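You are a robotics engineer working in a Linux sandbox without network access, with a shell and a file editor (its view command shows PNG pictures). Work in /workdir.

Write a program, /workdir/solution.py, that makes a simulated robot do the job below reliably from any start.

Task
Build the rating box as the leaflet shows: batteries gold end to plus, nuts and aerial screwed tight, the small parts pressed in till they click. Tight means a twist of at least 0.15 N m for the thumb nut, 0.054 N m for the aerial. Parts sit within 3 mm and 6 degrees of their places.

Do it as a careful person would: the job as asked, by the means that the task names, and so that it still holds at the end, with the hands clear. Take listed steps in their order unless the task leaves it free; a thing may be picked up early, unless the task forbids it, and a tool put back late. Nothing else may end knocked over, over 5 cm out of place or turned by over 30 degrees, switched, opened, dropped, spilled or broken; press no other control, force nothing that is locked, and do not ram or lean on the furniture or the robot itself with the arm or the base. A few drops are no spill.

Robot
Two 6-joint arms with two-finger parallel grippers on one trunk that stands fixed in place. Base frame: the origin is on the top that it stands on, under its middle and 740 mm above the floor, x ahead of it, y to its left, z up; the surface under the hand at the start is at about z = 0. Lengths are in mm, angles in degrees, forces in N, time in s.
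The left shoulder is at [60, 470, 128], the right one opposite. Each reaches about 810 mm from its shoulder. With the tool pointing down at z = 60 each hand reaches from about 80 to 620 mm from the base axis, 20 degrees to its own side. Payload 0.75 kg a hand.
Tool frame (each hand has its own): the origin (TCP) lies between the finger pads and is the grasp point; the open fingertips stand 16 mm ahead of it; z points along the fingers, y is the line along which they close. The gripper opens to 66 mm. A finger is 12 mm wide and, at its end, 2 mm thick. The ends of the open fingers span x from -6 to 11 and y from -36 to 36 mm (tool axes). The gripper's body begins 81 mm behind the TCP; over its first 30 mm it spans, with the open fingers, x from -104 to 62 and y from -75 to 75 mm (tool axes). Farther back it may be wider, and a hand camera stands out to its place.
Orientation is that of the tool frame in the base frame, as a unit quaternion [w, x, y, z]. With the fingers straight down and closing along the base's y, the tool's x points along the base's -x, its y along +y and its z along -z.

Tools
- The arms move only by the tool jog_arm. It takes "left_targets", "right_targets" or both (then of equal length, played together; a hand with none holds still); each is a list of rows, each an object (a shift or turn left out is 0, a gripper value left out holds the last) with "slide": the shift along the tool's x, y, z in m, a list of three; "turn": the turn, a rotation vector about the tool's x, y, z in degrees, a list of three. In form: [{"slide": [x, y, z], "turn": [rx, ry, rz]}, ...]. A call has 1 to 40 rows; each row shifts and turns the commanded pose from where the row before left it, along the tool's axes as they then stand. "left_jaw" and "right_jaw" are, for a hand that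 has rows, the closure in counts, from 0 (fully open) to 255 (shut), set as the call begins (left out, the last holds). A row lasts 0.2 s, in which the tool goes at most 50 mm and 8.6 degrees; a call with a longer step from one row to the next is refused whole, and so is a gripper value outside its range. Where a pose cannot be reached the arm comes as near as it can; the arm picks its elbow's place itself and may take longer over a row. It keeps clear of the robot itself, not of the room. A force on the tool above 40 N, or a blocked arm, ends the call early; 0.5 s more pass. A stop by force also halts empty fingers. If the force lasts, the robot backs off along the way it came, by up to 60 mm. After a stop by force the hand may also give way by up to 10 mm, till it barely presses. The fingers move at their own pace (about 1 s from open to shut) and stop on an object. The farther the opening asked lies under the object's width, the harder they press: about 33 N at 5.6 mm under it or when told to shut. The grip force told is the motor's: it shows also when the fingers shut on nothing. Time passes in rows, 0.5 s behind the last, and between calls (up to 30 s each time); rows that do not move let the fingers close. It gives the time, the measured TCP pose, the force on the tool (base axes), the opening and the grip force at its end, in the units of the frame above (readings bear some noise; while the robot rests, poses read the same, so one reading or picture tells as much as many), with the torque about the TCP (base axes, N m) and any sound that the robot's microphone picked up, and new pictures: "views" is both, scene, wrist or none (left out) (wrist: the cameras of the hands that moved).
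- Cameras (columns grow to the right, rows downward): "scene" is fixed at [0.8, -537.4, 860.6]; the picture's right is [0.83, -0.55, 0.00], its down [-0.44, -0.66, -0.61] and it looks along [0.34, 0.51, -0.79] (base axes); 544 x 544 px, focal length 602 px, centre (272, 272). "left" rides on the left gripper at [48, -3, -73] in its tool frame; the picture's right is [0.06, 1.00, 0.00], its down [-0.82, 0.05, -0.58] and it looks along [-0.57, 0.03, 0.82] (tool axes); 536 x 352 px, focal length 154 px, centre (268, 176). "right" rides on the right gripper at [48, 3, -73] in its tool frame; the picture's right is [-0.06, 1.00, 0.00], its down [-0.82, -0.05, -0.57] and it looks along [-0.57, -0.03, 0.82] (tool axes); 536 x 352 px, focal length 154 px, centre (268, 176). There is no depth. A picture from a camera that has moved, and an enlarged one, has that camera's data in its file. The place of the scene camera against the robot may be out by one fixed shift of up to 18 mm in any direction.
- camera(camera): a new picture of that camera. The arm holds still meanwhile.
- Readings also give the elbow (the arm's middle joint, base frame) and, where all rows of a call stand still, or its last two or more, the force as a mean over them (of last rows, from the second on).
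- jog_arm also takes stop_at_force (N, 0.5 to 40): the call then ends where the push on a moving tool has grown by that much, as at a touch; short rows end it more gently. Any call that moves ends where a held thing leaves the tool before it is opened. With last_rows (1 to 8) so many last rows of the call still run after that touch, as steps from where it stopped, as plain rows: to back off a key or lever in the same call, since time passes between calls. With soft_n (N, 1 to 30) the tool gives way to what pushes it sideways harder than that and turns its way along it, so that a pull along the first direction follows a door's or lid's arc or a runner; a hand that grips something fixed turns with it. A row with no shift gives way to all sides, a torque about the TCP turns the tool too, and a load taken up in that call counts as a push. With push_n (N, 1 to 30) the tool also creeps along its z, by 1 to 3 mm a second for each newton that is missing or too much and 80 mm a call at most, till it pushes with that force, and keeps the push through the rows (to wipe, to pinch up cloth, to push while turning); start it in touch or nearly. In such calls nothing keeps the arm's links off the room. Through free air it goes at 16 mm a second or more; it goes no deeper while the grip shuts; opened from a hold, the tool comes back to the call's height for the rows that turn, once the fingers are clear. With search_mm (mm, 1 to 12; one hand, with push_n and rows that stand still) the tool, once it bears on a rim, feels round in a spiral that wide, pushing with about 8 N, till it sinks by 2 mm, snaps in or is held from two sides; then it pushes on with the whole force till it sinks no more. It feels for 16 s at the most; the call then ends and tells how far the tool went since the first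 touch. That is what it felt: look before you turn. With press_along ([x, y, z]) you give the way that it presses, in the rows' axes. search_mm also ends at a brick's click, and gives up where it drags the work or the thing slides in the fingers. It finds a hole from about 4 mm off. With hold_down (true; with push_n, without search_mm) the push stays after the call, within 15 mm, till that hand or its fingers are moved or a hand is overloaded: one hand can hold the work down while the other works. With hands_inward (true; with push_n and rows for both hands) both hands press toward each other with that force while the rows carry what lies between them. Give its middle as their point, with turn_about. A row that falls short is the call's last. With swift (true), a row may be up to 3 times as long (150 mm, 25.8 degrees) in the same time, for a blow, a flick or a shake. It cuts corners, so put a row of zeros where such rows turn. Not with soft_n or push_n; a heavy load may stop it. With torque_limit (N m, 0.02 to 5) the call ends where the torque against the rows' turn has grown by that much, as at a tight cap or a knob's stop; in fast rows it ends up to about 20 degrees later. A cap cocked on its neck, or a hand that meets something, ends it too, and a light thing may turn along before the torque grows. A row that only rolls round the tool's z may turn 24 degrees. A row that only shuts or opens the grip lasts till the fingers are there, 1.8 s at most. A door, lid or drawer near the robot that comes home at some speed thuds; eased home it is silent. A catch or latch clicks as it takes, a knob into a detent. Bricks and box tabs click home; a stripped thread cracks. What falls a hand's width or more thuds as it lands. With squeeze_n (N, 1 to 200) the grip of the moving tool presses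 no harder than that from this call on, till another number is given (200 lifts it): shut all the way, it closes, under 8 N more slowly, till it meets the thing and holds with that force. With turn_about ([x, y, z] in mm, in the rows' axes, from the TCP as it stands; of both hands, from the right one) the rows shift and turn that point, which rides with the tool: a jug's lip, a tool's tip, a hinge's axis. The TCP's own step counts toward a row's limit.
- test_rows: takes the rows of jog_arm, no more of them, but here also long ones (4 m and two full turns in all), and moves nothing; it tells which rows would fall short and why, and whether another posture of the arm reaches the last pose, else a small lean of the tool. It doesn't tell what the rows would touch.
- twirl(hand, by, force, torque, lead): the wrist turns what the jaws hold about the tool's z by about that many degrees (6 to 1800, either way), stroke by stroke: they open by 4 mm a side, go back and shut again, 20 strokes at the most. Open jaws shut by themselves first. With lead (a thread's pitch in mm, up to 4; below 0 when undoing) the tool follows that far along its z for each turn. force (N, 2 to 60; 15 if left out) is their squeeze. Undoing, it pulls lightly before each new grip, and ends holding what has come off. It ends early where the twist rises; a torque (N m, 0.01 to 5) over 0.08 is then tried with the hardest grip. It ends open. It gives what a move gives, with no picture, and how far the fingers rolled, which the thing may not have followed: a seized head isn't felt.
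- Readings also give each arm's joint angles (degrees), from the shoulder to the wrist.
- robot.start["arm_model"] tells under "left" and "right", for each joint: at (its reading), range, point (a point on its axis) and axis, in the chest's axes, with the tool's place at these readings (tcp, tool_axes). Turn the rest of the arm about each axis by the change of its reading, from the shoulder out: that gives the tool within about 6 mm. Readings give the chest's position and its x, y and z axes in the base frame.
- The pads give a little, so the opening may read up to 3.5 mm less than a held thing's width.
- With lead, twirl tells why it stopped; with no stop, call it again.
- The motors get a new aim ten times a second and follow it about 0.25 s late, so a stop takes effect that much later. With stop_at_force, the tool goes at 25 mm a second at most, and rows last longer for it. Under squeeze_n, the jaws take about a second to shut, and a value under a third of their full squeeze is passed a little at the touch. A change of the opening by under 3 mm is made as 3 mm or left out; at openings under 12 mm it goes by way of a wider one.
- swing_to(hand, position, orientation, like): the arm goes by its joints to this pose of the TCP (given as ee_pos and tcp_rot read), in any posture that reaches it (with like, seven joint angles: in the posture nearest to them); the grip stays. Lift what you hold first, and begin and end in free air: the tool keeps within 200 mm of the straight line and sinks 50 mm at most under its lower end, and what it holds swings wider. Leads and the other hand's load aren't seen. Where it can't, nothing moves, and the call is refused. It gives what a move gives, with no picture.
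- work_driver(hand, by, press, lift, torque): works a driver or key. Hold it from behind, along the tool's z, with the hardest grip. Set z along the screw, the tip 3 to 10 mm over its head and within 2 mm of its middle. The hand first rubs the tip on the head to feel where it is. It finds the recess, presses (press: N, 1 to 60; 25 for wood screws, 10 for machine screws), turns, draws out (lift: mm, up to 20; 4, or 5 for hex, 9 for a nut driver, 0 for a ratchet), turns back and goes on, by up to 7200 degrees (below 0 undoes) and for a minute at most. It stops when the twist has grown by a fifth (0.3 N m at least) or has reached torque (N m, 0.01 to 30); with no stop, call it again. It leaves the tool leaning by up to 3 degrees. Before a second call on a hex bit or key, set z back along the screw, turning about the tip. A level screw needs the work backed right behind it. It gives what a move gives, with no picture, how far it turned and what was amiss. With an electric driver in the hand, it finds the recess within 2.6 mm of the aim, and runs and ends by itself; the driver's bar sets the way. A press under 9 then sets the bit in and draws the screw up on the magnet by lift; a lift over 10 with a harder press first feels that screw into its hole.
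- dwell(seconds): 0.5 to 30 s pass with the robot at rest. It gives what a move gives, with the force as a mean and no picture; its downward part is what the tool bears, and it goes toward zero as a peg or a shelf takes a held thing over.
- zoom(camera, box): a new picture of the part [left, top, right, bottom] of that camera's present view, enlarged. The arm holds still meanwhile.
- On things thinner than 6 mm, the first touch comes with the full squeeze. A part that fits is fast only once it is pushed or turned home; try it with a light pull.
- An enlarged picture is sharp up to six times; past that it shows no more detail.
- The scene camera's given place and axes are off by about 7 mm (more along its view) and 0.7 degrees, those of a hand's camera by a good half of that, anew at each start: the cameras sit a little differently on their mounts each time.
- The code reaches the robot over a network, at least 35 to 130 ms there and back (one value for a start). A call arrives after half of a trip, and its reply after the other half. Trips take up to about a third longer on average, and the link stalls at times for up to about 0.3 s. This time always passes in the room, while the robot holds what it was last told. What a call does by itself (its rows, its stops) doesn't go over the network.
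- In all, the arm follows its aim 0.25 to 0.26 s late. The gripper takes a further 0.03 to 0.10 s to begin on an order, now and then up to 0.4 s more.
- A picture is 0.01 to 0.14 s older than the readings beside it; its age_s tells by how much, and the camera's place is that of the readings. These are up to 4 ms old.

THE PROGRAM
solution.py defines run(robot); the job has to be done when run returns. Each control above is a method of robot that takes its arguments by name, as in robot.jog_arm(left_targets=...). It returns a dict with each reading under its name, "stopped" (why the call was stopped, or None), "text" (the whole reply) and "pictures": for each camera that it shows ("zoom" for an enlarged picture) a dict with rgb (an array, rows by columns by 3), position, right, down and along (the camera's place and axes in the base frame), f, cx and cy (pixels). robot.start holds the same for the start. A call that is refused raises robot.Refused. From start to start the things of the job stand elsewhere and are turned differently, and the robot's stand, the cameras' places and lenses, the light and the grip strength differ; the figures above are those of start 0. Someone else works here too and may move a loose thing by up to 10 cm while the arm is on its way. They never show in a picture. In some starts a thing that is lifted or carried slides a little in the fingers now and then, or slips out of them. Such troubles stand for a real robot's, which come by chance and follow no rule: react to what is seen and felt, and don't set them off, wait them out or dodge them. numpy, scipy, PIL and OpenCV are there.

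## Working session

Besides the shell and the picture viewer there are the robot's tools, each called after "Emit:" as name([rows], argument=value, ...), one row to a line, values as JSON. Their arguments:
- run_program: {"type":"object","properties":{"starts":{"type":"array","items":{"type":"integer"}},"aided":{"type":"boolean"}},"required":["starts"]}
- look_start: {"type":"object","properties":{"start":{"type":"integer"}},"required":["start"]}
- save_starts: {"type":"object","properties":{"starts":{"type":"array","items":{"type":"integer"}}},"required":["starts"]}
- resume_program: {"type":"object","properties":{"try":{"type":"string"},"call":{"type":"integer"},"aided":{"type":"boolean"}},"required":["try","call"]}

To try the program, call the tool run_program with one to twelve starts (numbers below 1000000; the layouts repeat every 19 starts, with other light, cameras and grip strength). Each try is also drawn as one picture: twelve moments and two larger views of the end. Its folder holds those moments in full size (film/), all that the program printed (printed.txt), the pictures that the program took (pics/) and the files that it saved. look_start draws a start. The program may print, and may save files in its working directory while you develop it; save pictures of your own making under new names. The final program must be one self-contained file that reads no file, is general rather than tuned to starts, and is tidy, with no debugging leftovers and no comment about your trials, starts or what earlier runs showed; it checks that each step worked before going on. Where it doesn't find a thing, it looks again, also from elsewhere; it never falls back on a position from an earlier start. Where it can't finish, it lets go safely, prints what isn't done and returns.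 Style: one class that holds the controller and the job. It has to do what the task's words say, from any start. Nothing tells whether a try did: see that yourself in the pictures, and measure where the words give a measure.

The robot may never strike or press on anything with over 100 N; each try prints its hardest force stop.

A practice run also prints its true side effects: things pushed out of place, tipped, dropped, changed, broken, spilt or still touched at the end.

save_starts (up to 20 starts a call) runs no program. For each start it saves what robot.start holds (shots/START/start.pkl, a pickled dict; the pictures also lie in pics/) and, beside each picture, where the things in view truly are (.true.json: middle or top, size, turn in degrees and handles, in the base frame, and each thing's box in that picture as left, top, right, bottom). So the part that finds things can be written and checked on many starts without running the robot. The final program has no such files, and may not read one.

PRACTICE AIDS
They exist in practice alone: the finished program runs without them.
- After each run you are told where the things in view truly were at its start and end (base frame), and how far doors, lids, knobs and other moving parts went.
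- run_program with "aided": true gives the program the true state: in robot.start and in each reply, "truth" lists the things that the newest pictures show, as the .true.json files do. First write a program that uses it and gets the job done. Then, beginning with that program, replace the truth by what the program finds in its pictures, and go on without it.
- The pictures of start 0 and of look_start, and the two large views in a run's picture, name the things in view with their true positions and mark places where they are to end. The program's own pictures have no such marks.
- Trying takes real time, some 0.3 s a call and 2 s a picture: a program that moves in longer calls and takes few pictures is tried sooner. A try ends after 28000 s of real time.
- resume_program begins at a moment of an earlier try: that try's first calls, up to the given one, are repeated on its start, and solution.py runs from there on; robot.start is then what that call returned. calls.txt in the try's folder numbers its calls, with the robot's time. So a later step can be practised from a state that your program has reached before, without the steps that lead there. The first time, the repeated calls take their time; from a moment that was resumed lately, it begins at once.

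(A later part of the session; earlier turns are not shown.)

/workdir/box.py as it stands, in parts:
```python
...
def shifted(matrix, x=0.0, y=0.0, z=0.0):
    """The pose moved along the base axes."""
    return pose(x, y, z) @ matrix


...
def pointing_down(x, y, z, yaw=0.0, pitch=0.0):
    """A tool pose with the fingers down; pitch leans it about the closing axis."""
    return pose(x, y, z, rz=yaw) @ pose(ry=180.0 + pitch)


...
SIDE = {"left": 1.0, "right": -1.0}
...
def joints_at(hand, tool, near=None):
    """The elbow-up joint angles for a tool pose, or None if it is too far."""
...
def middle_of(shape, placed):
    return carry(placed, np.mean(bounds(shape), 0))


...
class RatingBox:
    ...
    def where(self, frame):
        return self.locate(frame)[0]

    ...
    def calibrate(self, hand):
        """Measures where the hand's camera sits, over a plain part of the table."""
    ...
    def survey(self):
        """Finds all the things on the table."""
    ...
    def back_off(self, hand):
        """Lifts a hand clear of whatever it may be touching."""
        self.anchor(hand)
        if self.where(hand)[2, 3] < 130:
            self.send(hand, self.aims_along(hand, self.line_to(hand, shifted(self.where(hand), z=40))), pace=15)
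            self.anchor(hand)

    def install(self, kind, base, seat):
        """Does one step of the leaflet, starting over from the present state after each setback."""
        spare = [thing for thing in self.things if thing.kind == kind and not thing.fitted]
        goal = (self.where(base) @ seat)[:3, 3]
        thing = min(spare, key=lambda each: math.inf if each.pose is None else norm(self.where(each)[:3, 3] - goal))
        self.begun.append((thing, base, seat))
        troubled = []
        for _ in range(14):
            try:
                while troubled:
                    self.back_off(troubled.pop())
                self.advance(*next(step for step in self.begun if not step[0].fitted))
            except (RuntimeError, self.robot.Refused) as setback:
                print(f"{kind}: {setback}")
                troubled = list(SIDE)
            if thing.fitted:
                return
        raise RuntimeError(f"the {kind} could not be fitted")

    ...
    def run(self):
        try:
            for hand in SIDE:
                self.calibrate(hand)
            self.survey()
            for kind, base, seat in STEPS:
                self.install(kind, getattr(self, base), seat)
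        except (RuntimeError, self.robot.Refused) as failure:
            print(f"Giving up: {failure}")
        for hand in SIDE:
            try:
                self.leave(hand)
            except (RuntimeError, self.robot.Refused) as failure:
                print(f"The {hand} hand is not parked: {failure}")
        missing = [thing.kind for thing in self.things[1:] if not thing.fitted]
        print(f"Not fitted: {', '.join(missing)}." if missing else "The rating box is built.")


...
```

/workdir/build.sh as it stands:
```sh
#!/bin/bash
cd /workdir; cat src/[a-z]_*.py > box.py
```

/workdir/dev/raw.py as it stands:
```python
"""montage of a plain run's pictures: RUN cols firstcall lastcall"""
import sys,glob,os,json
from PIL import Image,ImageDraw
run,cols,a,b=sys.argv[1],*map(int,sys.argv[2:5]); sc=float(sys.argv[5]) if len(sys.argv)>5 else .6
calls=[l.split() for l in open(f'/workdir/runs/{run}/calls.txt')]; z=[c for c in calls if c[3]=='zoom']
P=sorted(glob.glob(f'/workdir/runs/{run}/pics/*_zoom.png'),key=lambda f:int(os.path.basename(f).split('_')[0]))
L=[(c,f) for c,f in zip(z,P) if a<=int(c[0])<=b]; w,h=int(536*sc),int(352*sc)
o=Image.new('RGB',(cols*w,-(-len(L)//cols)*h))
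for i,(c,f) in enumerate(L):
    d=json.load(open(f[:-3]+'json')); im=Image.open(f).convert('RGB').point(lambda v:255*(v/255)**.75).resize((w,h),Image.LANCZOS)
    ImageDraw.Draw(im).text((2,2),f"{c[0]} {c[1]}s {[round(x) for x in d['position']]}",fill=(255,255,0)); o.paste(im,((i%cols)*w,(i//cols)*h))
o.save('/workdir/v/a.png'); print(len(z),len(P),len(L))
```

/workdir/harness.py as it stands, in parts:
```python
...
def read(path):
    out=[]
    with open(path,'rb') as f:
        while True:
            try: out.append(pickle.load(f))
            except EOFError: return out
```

```bash
cd /workdir; cp -r src src_bak13; grep -n "joints_at(" src/*.py; grep -n "def joints_at" -A32 src/a_head.py; grep -n "JOINT_LOW" src/a_head.py | head -3
python - <<'EOF'
p='src/i_job.py'; s=open(p).read()
s=s.replace('''    def install(self, kind, base, seat):''','''    def persist(self, action, *arguments):
        """Does something with empty hands, starting over a few times if it goes wrong."""
        for _ in range(3):
            try:
                return action(*arguments)
            except (RuntimeError, self.robot.Refused) as setback:
                print(f"{action.__name__}: {setback}")
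                for hand in SIDE:
                    self.back_off(hand)
        return action(*arguments)

    def install(self, kind, base, seat):''')
s=s.replace('''                self.calibrate(hand)
            self.survey()
''','''                self.persist(self.calibrate, hand)
            self.persist(self.survey)
''')
open(p,'w').write(s)
EOF
./build.sh; diff box.py /tmp/box_094.py
cat > solution.py <<'EOF'
import sys; sys.path[:0]=['/workdir']
import box
class Spy:
    """fakes a stop at some calls"""
    def __init__(s, r, at): s.r = r; s.n = 0; s.at = at
    def __getattr__(s, n):
        v = getattr(s.r, n)
        if n != 'jog_arm': return v
        def f(**k):
            s.n += 1
            if s.n in s.at:
                k = {a: b[:max(1, len(b)//2)] if 'targets' in a else b for a, b in k.items()}
            rep = v(**k)
            if s.n in s.at: rep['stopped'] = 'faked stop'
            elif rep['stopped']: print(s.n, 'REAL', rep['stopped'])
            return rep
        return f
class Job(box.RatingBox):
    def install(s, *a):
        for t in s.things: print(t.kind, None if t.pose is None else box.middle_of(t.shape, s.where(t)).round())
        raise RuntimeError('test ends')
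def run(robot):
    if 'left' not in (robot.start.get('pictures') or {}):
        robot.start['pictures'] = {h: robot.camera(camera=h)['pictures'][h] for h in ('left', 'right')}
    Job(Spy(robot, (4, 12))).run()
EOF
```

```text
src/a_head.py:118:def joints_at(hand, tool, near=None):
src/e_motion.py:20:        q = joints_at(hand, shifted(tool, *-self.arms[hand].errors[18:]), near)
src/e_motion.py:74:        while by > 15 and joints_at(hand, shifted(self.where(hand), z=by + 10)) is None:
src/e_motion.py:120:            arm.aim = joints_at(hand, shifted(told, z=(felt - told)[2, 3]), arm.aim)
src/g_plan.py:8:        postures = [joints_at(hand, shifted(tool, *-self.arms[hand].errors[18:] + (0, 0, lift))) for lift in (0, STANDOFF + 10)]
src/g_plan.py:115:            postures = [joints_at(hand, tool) for hand, tool in tools.items()]
src/h_handle.py:28:            self.send(hand, [joints_at(hand, aim, self.arms[hand].aim)], pace=3)
src/h_handle.py:381:            self.send(hand, [joints_at(hand, tool_at(hand, arm.aim) @ pose(z=pitch * stroke / 360), arm.aim)], opening=opening)
118:def joints_at(hand, tool, near=None):
119-    """The elbow-up joint angles for a tool pose, or None if it is too far."""
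120-    side = SIDE[hand]
121-    x, y, z = tool[:3, 3] - WRIST_TO_TCP * tool[:3, 2] - SHOULDER[hand]
122-    upper = math.hypot(*UPPER_ARM)
123-    span = math.sqrt(x * x + y * y + z * z)
124-    if not 20.0 < span < upper + FOREARM:
125-        return None
126-    lift = math.atan2(z, math.hypot(x, y))
127-    at_shoulder = math.acos((upper ** 2 + span ** 2 - FOREARM ** 2) / (2 * upper * span))
128-    at_wrist = math.acos((FOREARM ** 2 + span ** 2 - upper ** 2) / (2 * FOREARM * span))
129-    q1 = -side * math.degrees(math.atan2(y, x))
130-    q2 = math.degrees(math.atan2(UPPER_ARM[1], UPPER_ARM[0]) - lift - at_shoulder)
131-    q3 = math.degrees(at_wrist - lift) + 90 - q2
132-    forearm = rotation((0, 0, -side * q1)) @ rotation((0, q2 + q3 - 90, 0))
133-    palm = forearm.T @ (tool[:3, 2::-1] * (1, 1, -1))
134-    q4 = -side * math.degrees(math.atan2(palm[1, 0], -palm[2, 0]))
135-    q5 = math.degrees(math.acos(np.clip(palm[0, 0], -1, 1)))
136-    q6 = -side * math.degrees(math.atan2(palm[0, 1], palm[0, 2]))
137-    q = np.array([q1, q2, q3, q4, q5, q6])
138-    if near is not None:
139-        flipped = np.array([q1, q2, q3, wrap(q4 + 180), -q5, wrap(q6 + 180)])
140-        q = min((q, flipped), key=lambda option: norm(wrap(option - near)))
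141-        q = near + wrap(q - near)
142-    return q
143-
144-
145-def weight_torques(hand, q):
146-    """What the arm's own weight puts on each joint, in N m."""
147-    tool, points, axes = arm_frames(hand, q)
148-    masses = ((0.8, 0.3 * points[1] + 0.7 * points[2], 2), (0.75, 0.45 * points[2] + 0.55 * points[3], 3),
149-              (0.9, carry(tool, (-15, 0, -105)), 6))
150-    torques = np.zeros(6)
86:JOINT_LOW = np.array([-170.0, -100.0, 20.0, -170.0, -100.0, -168.0])
2273,2283d2272
<     def persist(self, action, *arguments):
<         """Does something with empty hands, starting over a few times if it goes wrong."""
<         for _ in range(3):
<             try:
<                 return action(*arguments)
<             except (RuntimeError, self.robot.Refused) as setback:
<                 print(f"{action.__name__}: {setback}")
<                 for hand in SIDE:
<                     self.back_off(hand)
<         return action(*arguments)
< 
2321,2322c2310,2311
<                 self.persist(self.calibrate, hand)
<             self.persist(self.survey)
---
>                 self.calibrate(hand)
>             self.survey()
```

Emit:
resume_program(try="094_start144", call=1)

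```text
start 144: the program ran to its end; ended at 54 s after 48 calls; force stops 0; side effects: none; picture: runs/097_start144/film.png
truly, at the start (base frame, mm): rating box chassis middle [311.0, -77.0, 33.0], turned -92.0 degrees; circuit board middle [135.0, 97.0, 22.0], turned -105.0 degrees; rating box hood middle [440.0, -80.0, 28.0], turned -90.0 degrees; battery middle [350.0, 158.0, 15.0], turned -100.0 degrees; battery middle [399.0, 149.0, 15.0], turned -100.0 degrees; radio module middle [196.0, -64.0, 8.0], turned -127.0 degrees; buzzer middle [192.0, 256.0, 8.0], turned 149.0 degrees; thumb nut middle [385.0, 39.0, 9.0], turned -64.0 degrees; thumb nut middle [311.0, -388.0, 9.0], turned 63.0 degrees; red push button middle [346.0, -316.0, 12.0], turned -64.0 degrees; orange push button middle [571.0, -345.0, 12.0], turned -116.0 degrees; yellow push button middle [424.0, -387.0, 12.0], turned -123.0 degrees; green push button middle [269.0, -498.0, 12.0], turned 176.0 degrees; blue push button middle [212.0, -184.0, 12.0], turned 95.0 degrees; volume knob middle [217.0, -446.0, 9.0], turned -30.0 degrees; aerial middle [259.0, -361.0, 42.0], turned -153.0 degrees
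truly, at the end (base frame, mm): rating box chassis middle [311.0, -77.0, 33.0], turned -92.0 degrees; circuit board middle [135.0, 97.0, 22.0], turned -105.0 degrees; rating box hood middle [440.0, -80.0, 28.0], turned -90.0 degrees; battery middle [350.0, 158.0, 15.0], turned -100.0 degrees; battery middle [399.0, 149.0, 15.0], turned -100.0 degrees; radio module middle [196.0, -64.0, 8.0], turned -127.0 degrees; buzzer middle [192.0, 256.0, 8.0], turned 149.0 degrees; thumb nut middle [385.0, 39.0, 9.0], turned -64.0 degrees; thumb nut middle [311.0, -388.0, 9.0], turned 63.0 degrees; red push button middle [346.0, -316.0, 12.0], turned -64.0 degrees; orange push button middle [571.0, -345.0, 12.0], turned -116.0 degrees; yellow push button middle [424.0, -387.0, 12.0], turned -123.0 degrees; green push button middle [269.0, -498.0, 12.0], turned 176.0 degrees; blue push button middle [212.0, -184.0, 12.0], turned 95.0 degrees; volume knob middle [217.0, -446.0, 9.0], turned -30.0 degrees; lamp lens middle [119.0, -230.0, 10.0], turned 79.0 degrees
calibrate: the right arm was stopped: faked stop
survey: the left arm was stopped: faked stop
chassis [319. -78.  32.]
hood [448. -81.  27.]
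board [142.  96.  22.]
battery [407. 150.  14.]
battery [358. 160.  15.]
radio [203. -65.   8.]
buzzer [199. 255.   8.]
nut [ 318. -389.    9.]
nut [393.  38.   9.]
red [ 353. -317.   12.]
orange [ 578. -346.   12.]
yellow [ 432. -388.   12.]
green [ 276. -500.   12.]
blue [ 219. -185.   12.]
knob [ 224. -447.    9.]
lens [ 126. -231.   10.]
aerial [ 267. -362.   41.]
Giving up: test ends
Not fitted: hood, board, battery, battery, radio, buzzer, nut, nut, red, orange, yellow, green, blue, knob, lens, aerial.
```

```bash
cd /workdir; python dev/raw.py 094_start145 3 640 692 .8
```

```text
133 133 6
```

```bash
cd /workdir; python - <<'EOF'
import re
p='src/a_head.py'; s=open(p).read()
s=s.replace('''def weight_torques(hand, q):''','''def reaching(hand, tool, near=None):
    """The joint angles for a tool pose that has to be reached."""
    q = joints_at(hand, tool, near)
    if q is None:
        raise RuntimeError("a pose is out of reach")
    return q


def weight_torques(hand, q):''',1)
open(p,'w').write(s)
p='src/e_motion.py'; s=open(p).read()
s=s.replace('''        q = joints_at(hand, shifted(tool, *-self.arms[hand].errors[18:]), near)
        if q is None:
            raise RuntimeError("a pose is out of reach")
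''','''        q = reaching(hand, shifted(tool, *-self.arms[hand].errors[18:]), near)
''')
s=s.replace('arm.aim = joints_at(hand, shifted(told','arm.aim = reaching(hand, shifted(told')
open(p,'w').write(s)
p='src/h_handle.py'; s=open(p).read()
assert s.count('[joints_at(hand,')==2
s=s.replace('[joints_at(hand,','[reaching(hand,')
open(p,'w').write(s)
EOF
./build.sh; diff box.py /tmp/box_094.py; cp box.py solution.py; cp box.py /tmp/box_098.py; python -m pyflakes solution.py 2>&1 | head; python -c "import solution; print(solution.reaching('left', solution.pointing_down(200,400,260)))"; grep -c "^class " solution.py; grep -nE "open\(|pickle|truth|sys\.path" solution.py
```

```text
145,152d144
< def reaching(hand, tool, near=None):
<     """The joint angles for a tool pose that has to be reached."""
<     q = joints_at(hand, tool, near)
<     if q is None:
<         raise RuntimeError("a pose is out of reach")
<     return q
< 
< 
1216c1208,1210
<         q = reaching(hand, shifted(tool, *-self.arms[hand].errors[18:]), near)
---
>         q = joints_at(hand, shifted(tool, *-self.arms[hand].errors[18:]), near)
>         if q is None:
>             raise RuntimeError("a pose is out of reach")
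1314c1308
<             arm.aim = reaching(hand, shifted(told, z=(felt - told)[2, 3]), arm.aim)
---
>             arm.aim = joints_at(hand, shifted(told, z=(felt - told)[2, 3]), arm.aim)
1811c1805
<             self.send(hand, [reaching(hand, aim, self.arms[hand].aim)], pace=3)
---
>             self.send(hand, [joints_at(hand, aim, self.arms[hand].aim)], pace=3)
2164c2158
<             self.send(hand, [reaching(hand, tool_at(hand, arm.aim) @ pose(z=pitch * stroke / 360), arm.aim)], opening=opening)
---
>             self.send(hand, [joints_at(hand, tool_at(hand, arm.aim) @ pose(z=pitch * stroke / 360), arm.aim)], opening=opening)
2279,2289d2272
<     def persist(self, action, *arguments):
<         """Does something with empty hands, starting over a few times if it goes wrong."""
<         for _ in range(3):
<             try:
<                 return action(*arguments)
<             except (RuntimeError, self.robot.Refused) as setback:
<                 print(f"{action.__name__}: {setback}")
<                 for hand in SIDE:
<                     self.back_off(hand)
<         return action(*arguments)
< 
2327,2328c2310,2311
<                 self.persist(self.calibrate, hand)
<             self.persist(self.survey)
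---
>                 self.calibrate(hand)
>             self.survey()
python3.13: No module named pyflakes
[ 2.65650512e+01 -3.79841973e+01  1.16720751e+02 -3.19959366e-15
  1.01263446e+02  2.65650512e+01]
1
```

View /workdir/v/a.png

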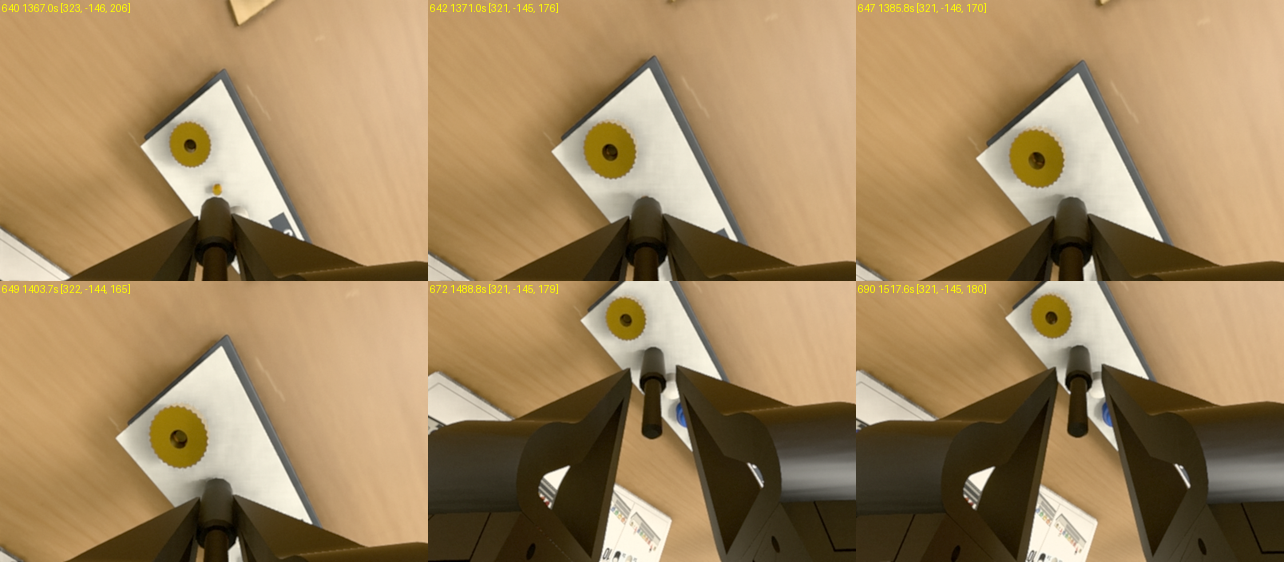

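Emit:
run_program(starts=[149,150,151,152,153,154,155,156,157,158,159,160])

```text
start 149: the program ran to its end; ended at 1525 s after 672 calls; force stops 0; side effects: none; picture: runs/098_start149/film.png
truly, at the start (base frame, mm): rating box chassis middle [265.0, 20.0, 33.0], turned -90.0 degrees; circuit board middle [167.0, 269.0, 22.0], turned -61.0 degrees; rating box hood middle [379.0, -244.0, 28.0], turned 91.0 degrees; battery middle [399.0, 282.0, 15.0], turned -68.0 degrees; battery middle [446.0, 300.0, 15.0], turned -68.0 degrees; radio module middle [362.0, -20.0, 8.0], turned -154.0 degrees; buzzer middle [274.0, 296.0, 8.0], turned -129.0 degrees; thumb nut middle [194.0, 27.0, 9.0], turned 48.0 degrees; thumb nut middle [185.0, -101.0, 9.0], turned -171.0 degrees; red push button middle [111.0, -239.0, 12.0], turned 150.0 degrees; orange push button middle [273.0, -309.0, 12.0], turned -16.0 degrees; yellow push button middle [166.0, -260.0, 12.0], turned -116.0 degrees; green push button middle [304.0, -244.0, 12.0], turned 48.0 degrees; blue push button middle [205.0, -190.0, 12.0], turned -49.0 degrees; volume knob middle [427.0, 84.0, 9.0], turned 142.0 degrees; lamp lens middle [146.0, -9.0, 10.0], turned -58.0 degrees
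truly, at the end (base frame, mm): rating box chassis middle [265.0, 20.0, 33.0], turned -90.0 degrees; circuit board middle [265.0, -39.0, 24.0], turned -90.0 degrees; rating box hood middle [265.0, 19.0, 37.0], turned -90.0 degrees; battery middle [266.0, 128.0, 21.0], turned -90.0 degrees; battery middle [265.0, 64.0, 21.0], turned -90.0 degrees; radio module middle [265.0, -15.0, 31.0], turned -90.0 degrees; buzzer middle [265.0, -67.0, 31.0], turned 139.0 degrees; thumb nut middle [266.0, 172.0, 62.0], turned -33.0 degrees; thumb nut middle [265.0, -132.0, 62.0], turned -127.0 degrees; red push button middle [269.0, 93.0, 54.0], turned -120.0 degrees; orange push button middle [269.0, 58.0, 54.0], turned 77.0 degrees; yellow push button middle [269.0, 23.0, 54.0], turned -101.0 degrees; green push button middle [269.0, -12.0, 54.0], turned 79.0 degrees; blue push button middle [269.0, -47.0, 54.0], turned 16.0 degrees; volume knob middle [269.0, 132.0, 62.0], turned -114.0 degrees; lamp lens middle [269.0, -79.0, 58.0], turned 159.0 degrees
The rating box is built.

start 150: the program ran to its end; ended at 1599 s after 716 calls; force stops 0; side effects: none; picture: runs/098_start150/film.png
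truly, at the start (base frame, mm): rating box chassis middle [359.0, 139.0, 33.0], turned -101.0 degrees; circuit board middle [275.0, 411.0, 22.0], turned -77.0 degrees; rating box hood middle [480.0, 79.0, 28.0], turned -90.0 degrees; battery middle [391.0, 404.0, 15.0], turned -83.0 degrees; battery middle [440.0, 410.0, 15.0], turned -83.0 degrees; radio module middle [201.0, 344.0, 8.0], turned -122.0 degrees; buzzer middle [296.0, 509.0, 8.0], turned 62.0 degrees; thumb nut middle [202.0, -117.0, 9.0], turned 92.0 degrees; thumb nut middle [338.0, 378.0, 9.0], turned -90.0 degrees; red push button middle [188.0, -328.0, 12.0], turned -113.0 degrees; orange push button middle [561.0, -127.0, 12.0], turned -121.0 degrees; yellow push button middle [247.0, -236.0, 12.0], turned 115.0 degrees; green push button middle [395.0, -293.0, 12.0], turned 128.0 degrees; blue push button middle [180.0, -47.0, 12.0], turned 79.0 degrees; volume knob middle [271.0, -162.0, 9.0], turned 141.0 degrees; lamp lens middle [247.0, 86.0, 10.0], turned -68.0 degrees
truly, at the end (base frame, mm): rating box chassis middle [357.0, 140.0, 33.0], turned -100.0 degrees; circuit board middle [346.0, 81.0, 24.0], turned -100.0 degrees; rating box hood middle [357.0, 140.0, 37.0], turned -100.0 degrees; battery middle [376.0, 246.0, 21.0], turned -100.0 degrees; battery middle [365.0, 183.0, 21.0], turned -100.0 degrees; buzzer middle [342.0, 54.0, 31.0], turned -3.0 degrees; thumb nut middle [331.0, -10.0, 62.0], turned 58.0 degrees; thumb nut middle [384.0, 289.0, 62.0], turned -122.0 degrees; red push button middle [374.0, 212.0, 54.0], turned -163.0 degrees; orange push button middle [368.0, 178.0, 54.0], turned -81.0 degrees; yellow push button middle [362.0, 143.0, 54.0], turned -163.0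 degrees; green push button middle [356.0, 109.0, 54.0], turned 85.0 degrees; blue push button middle [349.0, 74.0, 54.0], turned 55.0 degrees; volume knob middle [381.0, 251.0, 62.0], turned 121.0 degrees; lamp lens middle [344.0, 43.0, 58.0], turned -71.0 degrees; aerial middle [340.0, 19.0, 91.0], turned -71.0 degrees
The rating box is built.

start 151: the program ran to its end; ended at 1763 s after 780 calls; force stops 0; side effects: none; picture: runs/098_start151/film.png
truly, at the start (base frame, mm): rating box chassis middle [361.0, -28.0, 33.0], turned 97.0 degrees; circuit board middle [174.0, 254.0, 22.0], turned -88.0 degrees; rating box hood middle [481.0, 40.0, 28.0], turned -91.0 degrees; battery middle [461.0, 303.0, 15.0], turned -67.0 degrees; battery middle [507.0, 323.0, 15.0], turned -67.0 degrees; radio module middle [250.0, -88.0, 8.0], turned -166.0 degrees; buzzer middle [269.0, 313.0, 8.0], turned 88.0 degrees; thumb nut middle [335.0, 267.0, 9.0], turned 45.0 degrees; thumb nut middle [422.0, -248.0, 9.0], turned 172.0 degrees; red push button middle [540.0, -329.0, 12.0], turned -34.0 degrees; orange push button middle [92.0, -71.0, 12.0], turned -177.0 degrees; yellow push button middle [256.0, -324.0, 12.0], turned 149.0 degrees; green push button middle [490.0, -213.0, 12.0], turned -99.0 degrees; blue push button middle [165.0, 32.0, 12.0], turned 157.0 degrees; volume knob middle [131.0, -256.0, 9.0], turned -146.0 degrees; lamp lens middle [368.0, -466.0, 10.0], turned 179.0 degrees
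truly, at the end (base frame, mm): rating box chassis middle [360.0, -28.0, 33.0], turned 97.0 degrees; circuit board middle [353.0, 32.0, 24.0], turned 97.0 degrees; rating box hood middle [360.0, -28.0, 37.0], turned 97.0 degrees; radio module middle [355.0, 8.0, 31.0], turned 97.0 degrees; buzzer middle [349.0, 60.0, 31.0], turned 102.0 degrees; thumb nut middle [342.0, 123.0, 62.0], turned 2.0 degrees; thumb nut middle [379.0, -179.0, 62.0], turned -106.0 degrees; red push button middle [365.0, -102.0, 54.0], turned 17.0 degrees; orange push button middle [361.0, -68.0, 54.0], turned -50.0 degrees; yellow push button middle [357.0, -33.0, 54.0], turned -161.0 degrees; green push button middle [352.0, 2.0, 54.0], turned -32.0 degrees; blue push button middle [348.0, 37.0, 54.0], turned 167.0 degrees; volume knob middle [370.0, -141.0, 62.0], turned -151.0 degrees; lamp lens middle [344.0, 68.0, 58.0], turned 9.0 degrees; aerial middle [342.0, 92.0, 90.0], turned -114.0 degrees; board rest middle [174.0, 254.0, 9.0], turned -89.0 degrees
buzzer: the buzzer is not where it was
The rating box is built.

start 152: the program ran to its end; ended at 1629 s after 695 calls; force stops 0; side effects: none; picture: runs/098_start152/film.png
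truly, at the start (base frame, mm): rating box chassis middle [363.0, 20.0, 33.0], turned -83.0 degrees; circuit board middle [309.0, 278.0, 22.0], turned -78.0 degrees; rating box hood middle [491.0, 26.0, 28.0], turned -88.0 degrees; battery middle [385.0, 309.0, 15.0], turned -77.0 degrees; battery middle [434.0, 320.0, 15.0], turned -77.0 degrees; radio module middle [129.0, 310.0, 8.0], turned -27.0 degrees; buzzer middle [198.0, 73.0, 8.0], turned -68.0 degrees; thumb nut middle [132.0, 98.0, 9.0], turned 162.0 degrees; thumb nut middle [186.0, 240.0, 9.0], turned -13.0 degrees; red push button middle [260.0, -108.0, 12.0], turned -95.0 degrees; orange push button middle [515.0, -377.0, 12.0], turned 170.0 degrees; yellow push button middle [415.0, -296.0, 12.0], turned 139.0 degrees; green push button middle [222.0, -285.0, 12.0], turned 146.0 degrees; blue push button middle [436.0, -383.0, 12.0], turned 160.0 degrees; volume knob middle [228.0, -176.0, 9.0], turned -62.0 degrees; lamp lens middle [249.0, 43.0, 10.0], turned -14.0 degrees
truly, at the end (base frame, mm): rating box chassis middle [358.0, 21.0, 33.0], turned -83.0 degrees; circuit board middle [365.0, -39.0, 24.0], turned -83.0 degrees; rating box hood middle [358.0, 22.0, 37.0], turned -83.0 degrees; battery middle [346.0, 129.0, 21.0], turned -83.0 degrees; battery middle [353.0, 65.0, 21.0], turned -83.0 degrees; buzzer middle [368.0, -67.0, 31.0], turned -92.0 degrees; thumb nut middle [376.0, -130.0, 62.0], turned -133.0 degrees; thumb nut middle [341.0, 172.0, 62.0], turned -10.0 degrees; red push button middle [353.0, 96.0, 54.0], turned -87.0 degrees; orange push button middle [358.0, 61.0, 54.0], turned -158.0 degrees; yellow push button middle [362.0, 26.0, 54.0], turned -171.0 degrees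; green push button middle [366.0, -8.0, 54.0], turned 95.0 degrees; blue push button middle [370.0, -43.0, 54.0], turned -134.0 degrees; volume knob middle [349.0, 135.0, 62.0], turned -69.0 degrees; lamp lens middle [374.0, -75.0, 58.0], turned 126.0 degrees; aerial middle [377.0, -99.0, 90.0], turned -174.0 degrees
The rating box is built.

start 153: the program ran to its end; ended at 1611 s after 727 calls; force stops 0; side effects: none; picture: runs/098_start153/film.png
truly, at the start (base frame, mm): rating box chassis middle [321.0, -67.0, 33.0], turned -92.0 degrees; circuit board middle [206.0, 241.0, 22.0], turned -110.0 degrees; rating box hood middle [423.0, -17.0, 28.0], turned -92.0 degrees; battery middle [361.0, 235.0, 15.0], turned -116.0 degrees; battery middle [406.0, 213.0, 15.0], turned -116.0 degrees; radio module middle [489.0, 126.0, 8.0], turned -164.0 degrees; buzzer middle [241.0, 7.0, 8.0], turned 63.0 degrees; thumb nut middle [87.0, -34.0, 9.0], turned -54.0 degrees; thumb nut middle [178.0, 0.0, 9.0], turned -150.0 degrees; red push button middle [247.0, -376.0, 12.0], turned 155.0 degrees; orange push button middle [190.0, -159.0, 12.0], turned 32.0 degrees; yellow push button middle [204.0, -102.0, 12.0], turned 133.0 degrees; green push button middle [349.0, -508.0, 12.0], turned 175.0 degrees; blue push button middle [468.0, -226.0, 12.0], turned -8.0 degrees; volume knob middle [418.0, -228.0, 9.0], turned -152.0 degrees; lamp lens middle [276.0, -475.0, 10.0], turned 166.0 degrees
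truly, at the end (base frame, mm): rating box chassis middle [320.0, -67.0, 33.0], turned -92.0 degrees; circuit board middle [317.0, -128.0, 24.0], turned -92.0 degrees; rating box hood middle [320.0, -68.0, 37.0], turned -92.0 degrees; battery middle [322.0, -24.0, 22.0], turned -92.0 degrees; radio module middle [318.0, -104.0, 31.0], turned -93.0 degrees; buzzer middle [316.0, -156.0, 31.0], turned 46.0 degrees; thumb nut middle [314.0, -219.0, 62.0], turned -15.0 degrees; thumb nut middle [326.0, 84.0, 62.0], turned -151.0 degrees; red push button middle [327.0, 6.0, 54.0], turned 104.0 degrees; orange push button middle [325.0, -29.0, 54.0], turned 32.0 degrees; yellow push button middle [324.0, -64.0, 54.0], turned 127.0 degrees; green push button middle [322.0, -99.0, 54.0], turned -111.0 degrees; blue push button middle [321.0, -134.0, 54.0], turned -92.0 degrees; volume knob middle [328.0, 45.0, 62.0], turned -73.0 degrees; lamp lens middle [320.0, -166.0, 58.0], turned -168.0 degrees; aerial middle [319.0, -190.0, 90.0], turned 154.0 degrees
The rating box is built.

start 154: the program ran to its end; ended at 1513 s after 586 calls; force stops 0; side effects: none; picture: runs/098_start154/film.png
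truly, at the start (base frame, mm): rating box chassis middle [296.0, 46.0, 33.0], turned 90.0 degrees; circuit board middle [232.0, 347.0, 22.0], turned -108.0 degrees; rating box hood middle [393.0, 8.0, 28.0], turned 89.0 degrees; battery middle [373.0, 258.0, 15.0], turned -94.0 degrees; battery middle [423.0, 255.0, 15.0], turned -94.0 degrees; radio module middle [356.0, 328.0, 8.0], turned 180.0 degrees; buzzer middle [468.0, 161.0, 8.0], turned 106.0 degrees; thumb nut middle [134.0, -181.0, 9.0], turned -107.0 degrees; thumb nut middle [282.0, -194.0, 9.0], turned -138.0 degrees; red push button middle [337.0, -233.0, 12.0], turned 146.0 degrees; orange push button middle [92.0, -297.0, 12.0], turned 159.0 degrees; yellow push button middle [410.0, -228.0, 12.0], turned 18.0 degrees; green push button middle [196.0, 2.0, 12.0], turned -51.0 degrees; blue push button middle [503.0, -268.0, 12.0], turned 147.0 degrees; volume knob middle [312.0, -350.0, 9.0], turned 124.0 degrees; lamp lens middle [226.0, -312.0, 10.0], turned 95.0 degrees
truly, at the end (base frame, mm): rating box chassis middle [296.0, 46.0, 33.0], turned 90.0 degrees; circuit board middle [239.0, 102.0, 4.0], turned 89.0 degrees; rating box hood middle [442.0, -331.0, 35.0], turned -9.0 degrees; battery middle [295.0, -62.0, 21.0], turned 89.0 degrees; battery middle [295.0, 2.0, 21.0], turned 89.0 degrees; radio module middle [239.0, 78.0, 11.0], turned 89.0 degrees; buzzer middle [239.0, 129.0, 11.0], turned 58.0 degrees; thumb nut middle [134.0, -181.0, 9.0], turned -107.0 degrees; thumb nut middle [284.0, -194.0, 9.0], turned -139.0 degrees; red push button middle [337.0, -233.0, 12.0], turned 146.0 degrees; orange push button middle [92.0, -297.0, 12.0], turned 159.0 degrees; yellow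 push button middle [410.0, -228.0, 12.0], turned 18.0 degrees; green push button middle [196.0, 2.0, 12.0], turned -51.0 degrees; blue push button middle [503.0, -268.0, 12.0], turned 147.0 degrees; volume knob middle [312.0, -350.0, 9.0], turned 125.0 degrees; lamp lens middle [226.0, -312.0, 10.0], turned 95.0 degrees
hood: the right hand has come down on something
hood: the hood would not go in
hood: the board did not stay in its place
hood: the fingers missed the board
hood: the fingers missed the board
hood: the fingers missed the board
hood: the fingers missed the board
hood: the fingers missed the board
hood: the fingers missed the board
hood: the fingers missed the board
hood: the fingers missed the board
hood: the fingers missed the board
hood: the fingers missed the board
hood: the fingers missed the board
Giving up: the hood could not be fitted
Not fitted: hood, board, nut, nut, red, orange, yellow, green, blue, knob, lens, aerial.

start 155: the program ran to its end; ended at 1776 s after 752 calls; force stops 0; side effects: none; picture: runs/098_start155/film.png
truly, at the start (base frame, mm): rating box chassis middle [315.0, 88.0, 33.0], turned -88.0 degrees; circuit board middle [178.0, 341.0, 22.0], turned -75.0 degrees; rating box hood middle [408.0, -7.0, 28.0], turned -92.0 degrees; battery middle [430.0, 322.0, 15.0], turned -77.0 degrees; battery middle [479.0, 334.0, 15.0], turned -77.0 degrees; radio module middle [266.0, 311.0, 8.0], turned 0.0 degrees; buzzer middle [258.0, -146.0, 8.0], turned -137.0 degrees; thumb nut middle [310.0, -130.0, 9.0], turned 48.0 degrees; thumb nut middle [160.0, 122.0, 9.0], turned 67.0 degrees; red push button middle [140.0, -239.0, 12.0], turned -126.0 degrees; orange push button middle [473.0, -240.0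, 12.0], turned 63.0 degrees; yellow push button middle [385.0, -293.0, 12.0], turned 105.0 degrees; green push button middle [220.0, 68.0, 12.0], turned -22.0 degrees; blue push button middle [135.0, -46.0, 12.0], turned 28.0 degrees; volume knob middle [133.0, -169.0, 9.0], turned -47.0 degrees; lamp lens middle [149.0, 61.0, 10.0], turned 150.0 degrees
truly, at the end (base frame, mm): rating box chassis middle [314.0, 88.0, 33.0], turned -87.0 degrees; rating box hood middle [313.0, 88.0, 37.0], turned -87.0 degrees; battery middle [308.0, 196.0, 22.0], turned -87.0 degrees; battery middle [312.0, 132.0, 21.0], turned -87.0 degrees; radio module middle [316.0, 52.0, 31.0], turned -88.0 degrees; buzzer middle [318.0, 0.0, 31.0], turned -118.0 degrees; thumb nut middle [321.0, -64.0, 62.0], turned -1.0 degrees; thumb nut middle [306.0, 240.0, 62.0], turned 76.0 degrees; red push button middle [314.0, 163.0, 54.0], turned 148.0 degrees; orange push button middle [315.0, 128.0, 54.0], turned 156.0 degrees; yellow push button middle [317.0, 93.0, 54.0], turned 94.0 degrees; green push button middle [319.0, 58.0, 54.0], turned -35.0 degrees; blue push button middle [321.0, 23.0, 54.0], turned 30.0 degrees; volume knob middle [312.0, 201.0, 62.0], turned -52.0 degrees; lamp lens middle [322.0, -9.0, 58.0], turned -42.0 degrees; aerial middle [323.0, -33.0, 90.0], turned -173.0 degrees
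The rating box is built.

start 156: the program ran to its end; ended at 949 s after 392 calls; force stops 0; side effects: none; picture: runs/098_start156/film.png
truly, at the start (base frame, mm): rating box chassis middle [241.0, -2.0, 33.0], turned -88.0 degrees; circuit board middle [174.0, 294.0, 22.0], turned -122.0 degrees; rating box hood middle [397.0, -5.0, 28.0], turned -93.0 degrees; battery middle [286.0, 302.0, 15.0], turned -114.0 degrees; battery middle [331.0, 282.0, 15.0], turned -114.0 degrees; radio module middle [117.0, -35.0, 8.0], turned -144.0 degrees; buzzer middle [423.0, 261.0, 8.0], turned -76.0 degrees; thumb nut middle [47.0, 130.0, 9.0], turned 24.0 degrees; thumb nut middle [66.0, -76.0, 9.0], turned -93.0 degrees; red push button middle [224.0, -254.0, 12.0], turned 176.0 degrees; orange push button middle [386.0, -254.0, 12.0], turned -131.0 degrees; yellow push button middle [7.0, -115.0, 12.0], turned 88.0 degrees; green push button middle [161.0, -349.0, 12.0], turned -29.0 degrees; blue push button middle [250.0, -361.0, 12.0], turned -5.0 degrees; volume knob middle [-3.0, 119.0, 9.0], turned -178.0 degrees; lamp lens middle [342.0, -34.0, 10.0], turned 6.0 degrees
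truly, at the end (base frame, mm): rating box chassis middle [212.0, -5.0, 33.0], turned -88.0 degrees; circuit board middle [214.0, -66.0, 24.0], turned -88.0 degrees; rating box hood middle [349.0, 19.0, 24.0], turned -84.0 degrees; battery middle [210.0, 39.0, 21.0], turned -88.0 degrees; battery middle [207.0, 103.0, 21.0], turned -87.0 degrees; radio module middle [213.0, -42.0, 31.0], turned -88.0 degrees; buzzer middle [215.0, -93.0, 31.0], turned -120.0 degrees; thumb nut middle [47.0, 130.0, 9.0], turned 24.0 degrees; thumb nut middle [66.0, -76.0, 9.0], turned -93.0 degrees; red push button middle [224.0, -254.0, 12.0], turned 176.0 degrees; orange push button middle [386.0, -254.0, 12.0], turned -131.0 degrees; yellow push button middle [7.0, -115.0, 12.0], turned 88.0 degrees; green push button middle [161.0, -349.0, 12.0], turned -29.0 degrees; blue push button middle [250.0, -361.0, 12.0], turned -5.0 degrees; volume knob middle [-3.0, 119.0, 9.0], turned -178.0 degrees; lamp lens middle [428.0, -23.0, 8.0], turned -87.0 degrees
hood: the hood would not go in
hood: the board did not stay in its place
hood: the left hand has come down on something
hood: the left hand has come down on something
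hood: the left hand has come down on something
hood: the left hand has come down on something
hood: the left hand has come down on something
hood: the left hand has come down on something
hood: the left hand has come down on something
hood: no hand can bring the hood to its place
hood: no hand can bring the hood to its place
hood: a pose is out of reach
hood: a pose is out of reach
Giving up: the hood could not be fitted
Not fitted: hood, nut, nut, red, orange, yellow, green, blue, knob, lens, aerial.

start 157: the program ran to its end; ended at 1521 s after 682 calls; force stops 0; side effects: none; picture: runs/098_start157/film.png
truly, at the start (base frame, mm): rating box chassis middle [340.0, -39.0, 33.0], turned -90.0 degrees; circuit board middle [148.0, 224.0, 22.0], turned -124.0 degrees; rating box hood middle [440.0, -80.0, 28.0], turned -90.0 degrees; battery middle [349.0, 230.0, 15.0], turned -94.0 degrees; battery middle [399.0, 227.0, 15.0], turned -94.0 degrees; radio module middle [220.0, -37.0, 8.0], turned 165.0 degrees; buzzer middle [328.0, 163.0, 8.0], turned -149.0 degrees; thumb nut middle [272.0, -309.0, 9.0], turned -178.0 degrees; thumb nut middle [215.0, -150.0, 9.0], turned 7.0 degrees; red push button middle [457.0, -400.0, 12.0], turned 101.0 degrees; orange push button middle [87.0, -335.0, 12.0], turned -73.0 degrees; yellow push button middle [440.0, -312.0, 12.0], turned 131.0 degrees; green push button middle [277.0, -438.0, 12.0], turned -136.0 degrees; blue push button middle [454.0, -471.0, 12.0], turned 11.0 degrees; volume knob middle [359.0, -387.0, 9.0], turned -159.0 degrees; lamp lens middle [156.0, -61.0, 10.0], turned -112.0 degrees
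truly, at the end (base frame, mm): rating box chassis middle [338.0, -39.0, 33.0], turned -90.0 degrees; rating box hood middle [338.0, -39.0, 37.0], turned -90.0 degrees; battery middle [337.0, 69.0, 21.0], turned -90.0 degrees; battery middle [338.0, 5.0, 21.0], turned -89.0 degrees; radio module middle [338.0, -74.0, 31.0], turned -89.0 degrees; buzzer middle [338.0, -126.0, 31.0], turned -24.0 degrees; thumb nut middle [339.0, -191.0, 62.0], turned -173.0 degrees; thumb nut middle [337.0, 113.0, 62.0], turned 36.0 degrees; red push button middle [341.0, 35.0, 54.0], turned 147.0 degrees; orange push button middle [341.0, 0.0, 54.0], turned 132.0 degrees; yellow push button middle [342.0, -35.0, 54.0], turned 151.0 degrees; green push button middle [342.0, -70.0, 54.0], turned -51.0 degrees; blue push button middle [342.0, -105.0, 54.0], turned 87.0 degrees; volume knob middle [341.0, 74.0, 62.0], turned -179.0 degrees; lamp lens middle [343.0, -137.0, 58.0], turned -142.0 degrees; aerial middle [343.0, -161.0, 90.0], turned 136.0 degrees
buzzer: the buzzer is not where it was
The rating box is built.

start 158: the program ran to its end; ended at 1602 s after 720 calls; force stops 0; side effects: none; picture: runs/098_start158/film.png
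truly, at the start (base frame, mm): rating box chassis middle [211.0, 63.0, 33.0], turned 96.0 degrees; circuit board middle [34.0, 296.0, 22.0], turned -67.0 degrees; rating box hood middle [331.0, 32.0, 28.0], turned -93.0 degrees; battery middle [242.0, 342.0, 15.0], turned -107.0 degrees; battery middle [290.0, 327.0, 15.0], turned -107.0 degrees; radio module middle [113.0, 66.0, 8.0], turned -152.0 degrees; buzzer middle [360.0, 285.0, 8.0], turned 86.0 degrees; thumb nut middle [77.0, -72.0, 9.0], turned 113.0 degrees; thumb nut middle [84.0, -5.0, 9.0], turned -18.0 degrees; red push button middle [213.0, -243.0, 12.0], turned 68.0 degrees; orange push button middle [301.0, -370.0, 12.0], turned 64.0 degrees; yellow push button middle [290.0, -171.0, 12.0], turned -10.0 degrees; green push button middle [135.0, -305.0, 12.0], turned 79.0 degrees; blue push button middle [78.0, -289.0, 12.0], turned -47.0 degrees; volume knob middle [261.0, -294.0, 9.0], turned 140.0 degrees; lamp lens middle [372.0, -216.0, 10.0], turned -147.0 degrees
truly, at the end (base frame, mm): rating box chassis middle [211.0, 62.0, 33.0], turned 96.0 degrees; rating box hood middle [211.0, 62.0, 37.0], turned 96.0 degrees; battery middle [215.0, 18.0, 21.0], turned 96.0 degrees; battery middle [222.0, -46.0, 21.0], turned 96.0 degrees; buzzer middle [201.0, 150.0, 31.0], turned -175.0 degrees; thumb nut middle [226.0, -90.0, 62.0], turned -169.0 degrees; thumb nut middle [195.0, 213.0, 62.0], turned -18.0 degrees; red push button middle [214.0, -12.0, 54.0], turned 74.0 degrees; orange push button middle [211.0, 23.0, 54.0], turned 136.0 degrees; yellow push button middle [207.0, 58.0, 54.0], turned 40.0 degrees; green push button middle [204.0, 93.0, 54.0], turned -14.0 degrees; blue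 push button middle [200.0, 127.0, 54.0], turned 91.0 degrees; volume knob middle [218.0, -51.0, 62.0], turned 167.0 degrees; lamp lens middle [197.0, 159.0, 58.0], turned -133.0 degrees; aerial middle [194.0, 183.0, 90.0], turned 79.0 degrees; cell cradle middle [265.0, 335.0, 5.0], turned -107.0 degrees
nut: the nut is not where it was
The rating box is built.

start 159: the program ran to its end; ended at 2703 s after 1118 calls; force stops 0; side effects: none; picture: runs/098_start159/film.png
truly, at the start (base frame, mm): rating box chassis middle [346.0, 82.0, 33.0], turned -96.0 degrees; circuit board middle [307.0, 442.0, 22.0], turned -93.0 degrees; rating box hood middle [479.0, 155.0, 28.0], turned 92.0 degrees; battery middle [369.0, 382.0, 15.0], turned -87.0 degrees; battery middle [419.0, 384.0, 15.0], turned -87.0 degrees; radio module middle [91.0, 264.0, 8.0], turned -21.0 degrees; buzzer middle [418.0, 486.0, 8.0], turned 154.0 degrees; thumb nut middle [164.0, 205.0, 9.0], turned -56.0 degrees; thumb nut middle [428.0, -171.0, 9.0], turned -111.0 degrees; red push button middle [295.0, -329.0, 12.0], turned 81.0 degrees; orange push button middle [488.0, -170.0, 12.0], turned 125.0 degrees; yellow push button middle [475.0, -80.0, 12.0], turned -115.0 degrees; green push button middle [332.0, -214.0, 12.0], turned -81.0 degrees; blue push button middle [239.0, 139.0, 12.0], turned -123.0 degrees; volume knob middle [242.0, -224.0, 9.0], turned -116.0 degrees; lamp lens middle [230.0, -8.0, 10.0], turned 21.0 degrees
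truly, at the end (base frame, mm): rating box chassis middle [347.0, 82.0, 33.0], turned -96.0 degrees; circuit board middle [341.0, 22.0, 24.0], turned -96.0 degrees; rating box hood middle [347.0, 82.0, 37.0], turned -96.0 degrees; battery middle [359.0, 190.0, 21.0], turned -97.0 degrees; buzzer middle [338.0, -6.0, 31.0], turned 85.0 degrees; thumb nut middle [364.0, 233.0, 62.0], turned -38.0 degrees; thumb nut middle [331.0, -69.0, 62.0], turned -129.0 degrees; red push button middle [359.0, 155.0, 54.0], turned 116.0 degrees; yellow push button middle [352.0, 86.0, 54.0], turned -92.0 degrees; green push button middle [348.0, 51.0, 54.0], turned -11.0 degrees; blue push button middle [344.0, 16.0, 54.0], turned -161.0 degrees; volume knob middle [364.0, 194.0, 62.0], turned -81.0 degrees; lamp lens middle [341.0, -16.0, 58.0], turned 83.0 degrees; aerial middle [338.0, -40.0, 90.0], turned 161.0 degrees; board rest middle [307.0, 442.0, 9.0], turned -93.0 degrees; cell cradle middle [391.0, 383.0, 5.0], turned -88.0 degrees
hood: the hood would not go in
hood: the board does not sit right
hood: the hood is not where it was
hood: the hood is not where it was
hood: the hood is not where it was
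hood: the hood is not where it was
hood: the hood is not where it was
hood: the hood is not where it was
hood: the hood is not where it was
hood: the hood would not go in
The rating box is built.

start 160: the program ran to its end; ended at 1632 s after 704 calls; force stops 0; side effects: none; picture: runs/098_start160/film.png
truly, at the start (base frame, mm): rating box chassis middle [327.0, -10.0, 33.0], turned -89.0 degrees; circuit board middle [170.0, 259.0, 22.0], turned -69.0 degrees; rating box hood middle [447.0, -172.0, 28.0], turned -77.0 degrees; battery middle [356.0, 240.0, 15.0], turned -89.0 degrees; battery middle [406.0, 241.0, 15.0], turned -89.0 degrees; radio module middle [175.0, -135.0, 8.0], turned -90.0 degrees; buzzer middle [283.0, 233.0, 8.0], turned 122.0 degrees; thumb nut middle [146.0, 53.0, 9.0], turned -60.0 degrees; thumb nut middle [477.0, 122.0, 9.0], turned -56.0 degrees; red push button middle [129.0, -174.0, 12.0], turned 89.0 degrees; orange push button middle [274.0, -366.0, 12.0], turned 65.0 degrees; yellow push button middle [92.0, -341.0, 12.0], turned 15.0 degrees; green push button middle [44.0, -280.0, 12.0], turned 150.0 degrees; blue push button middle [202.0, -49.0, 12.0], turned -36.0 degrees; volume knob middle [428.0, 115.0, 9.0], turned 54.0 degrees; lamp lens middle [86.0, -140.0, 10.0], turned 64.0 degrees
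truly, at the end (base frame, mm): rating box chassis middle [325.0, -10.0, 33.0], turned -89.0 degrees; rating box hood middle [325.0, -10.0, 37.0], turned -89.0 degrees; battery middle [323.0, 98.0, 21.0], turned -89.0 degrees; battery middle [324.0, 34.0, 21.0], turned -89.0 degrees; buzzer middle [326.0, -99.0, 31.0], turned 45.0 degrees; thumb nut middle [327.0, -162.0, 62.0], turned -109.0 degrees; thumb nut middle [323.0, 142.0, 62.0], turned 34.0 degrees; red push button middle [328.0, 64.0, 54.0], turned 10.0 degrees; orange push button middle [328.0, 29.0, 54.0], turned 19.0 degrees; yellow push button middle [329.0, -6.0, 54.0], turned -132.0 degrees; green push button middle [330.0, -41.0, 54.0], turned -18.0 degrees; blue push button middle [330.0, -76.0, 54.0], turned -33.0 degrees; volume knob middle [327.0, 103.0, 62.0], turned 25.0 degrees; lamp lens middle [331.0, -108.0, 58.0], turned -19.0 degrees; aerial middle [331.0, -132.0, 91.0], turned 177.0 degrees; aerial holder middle [250.0, -274.0, 6.0], turned -111.0 degrees
lens: the right hand missed the lens
The rating box is built.
```

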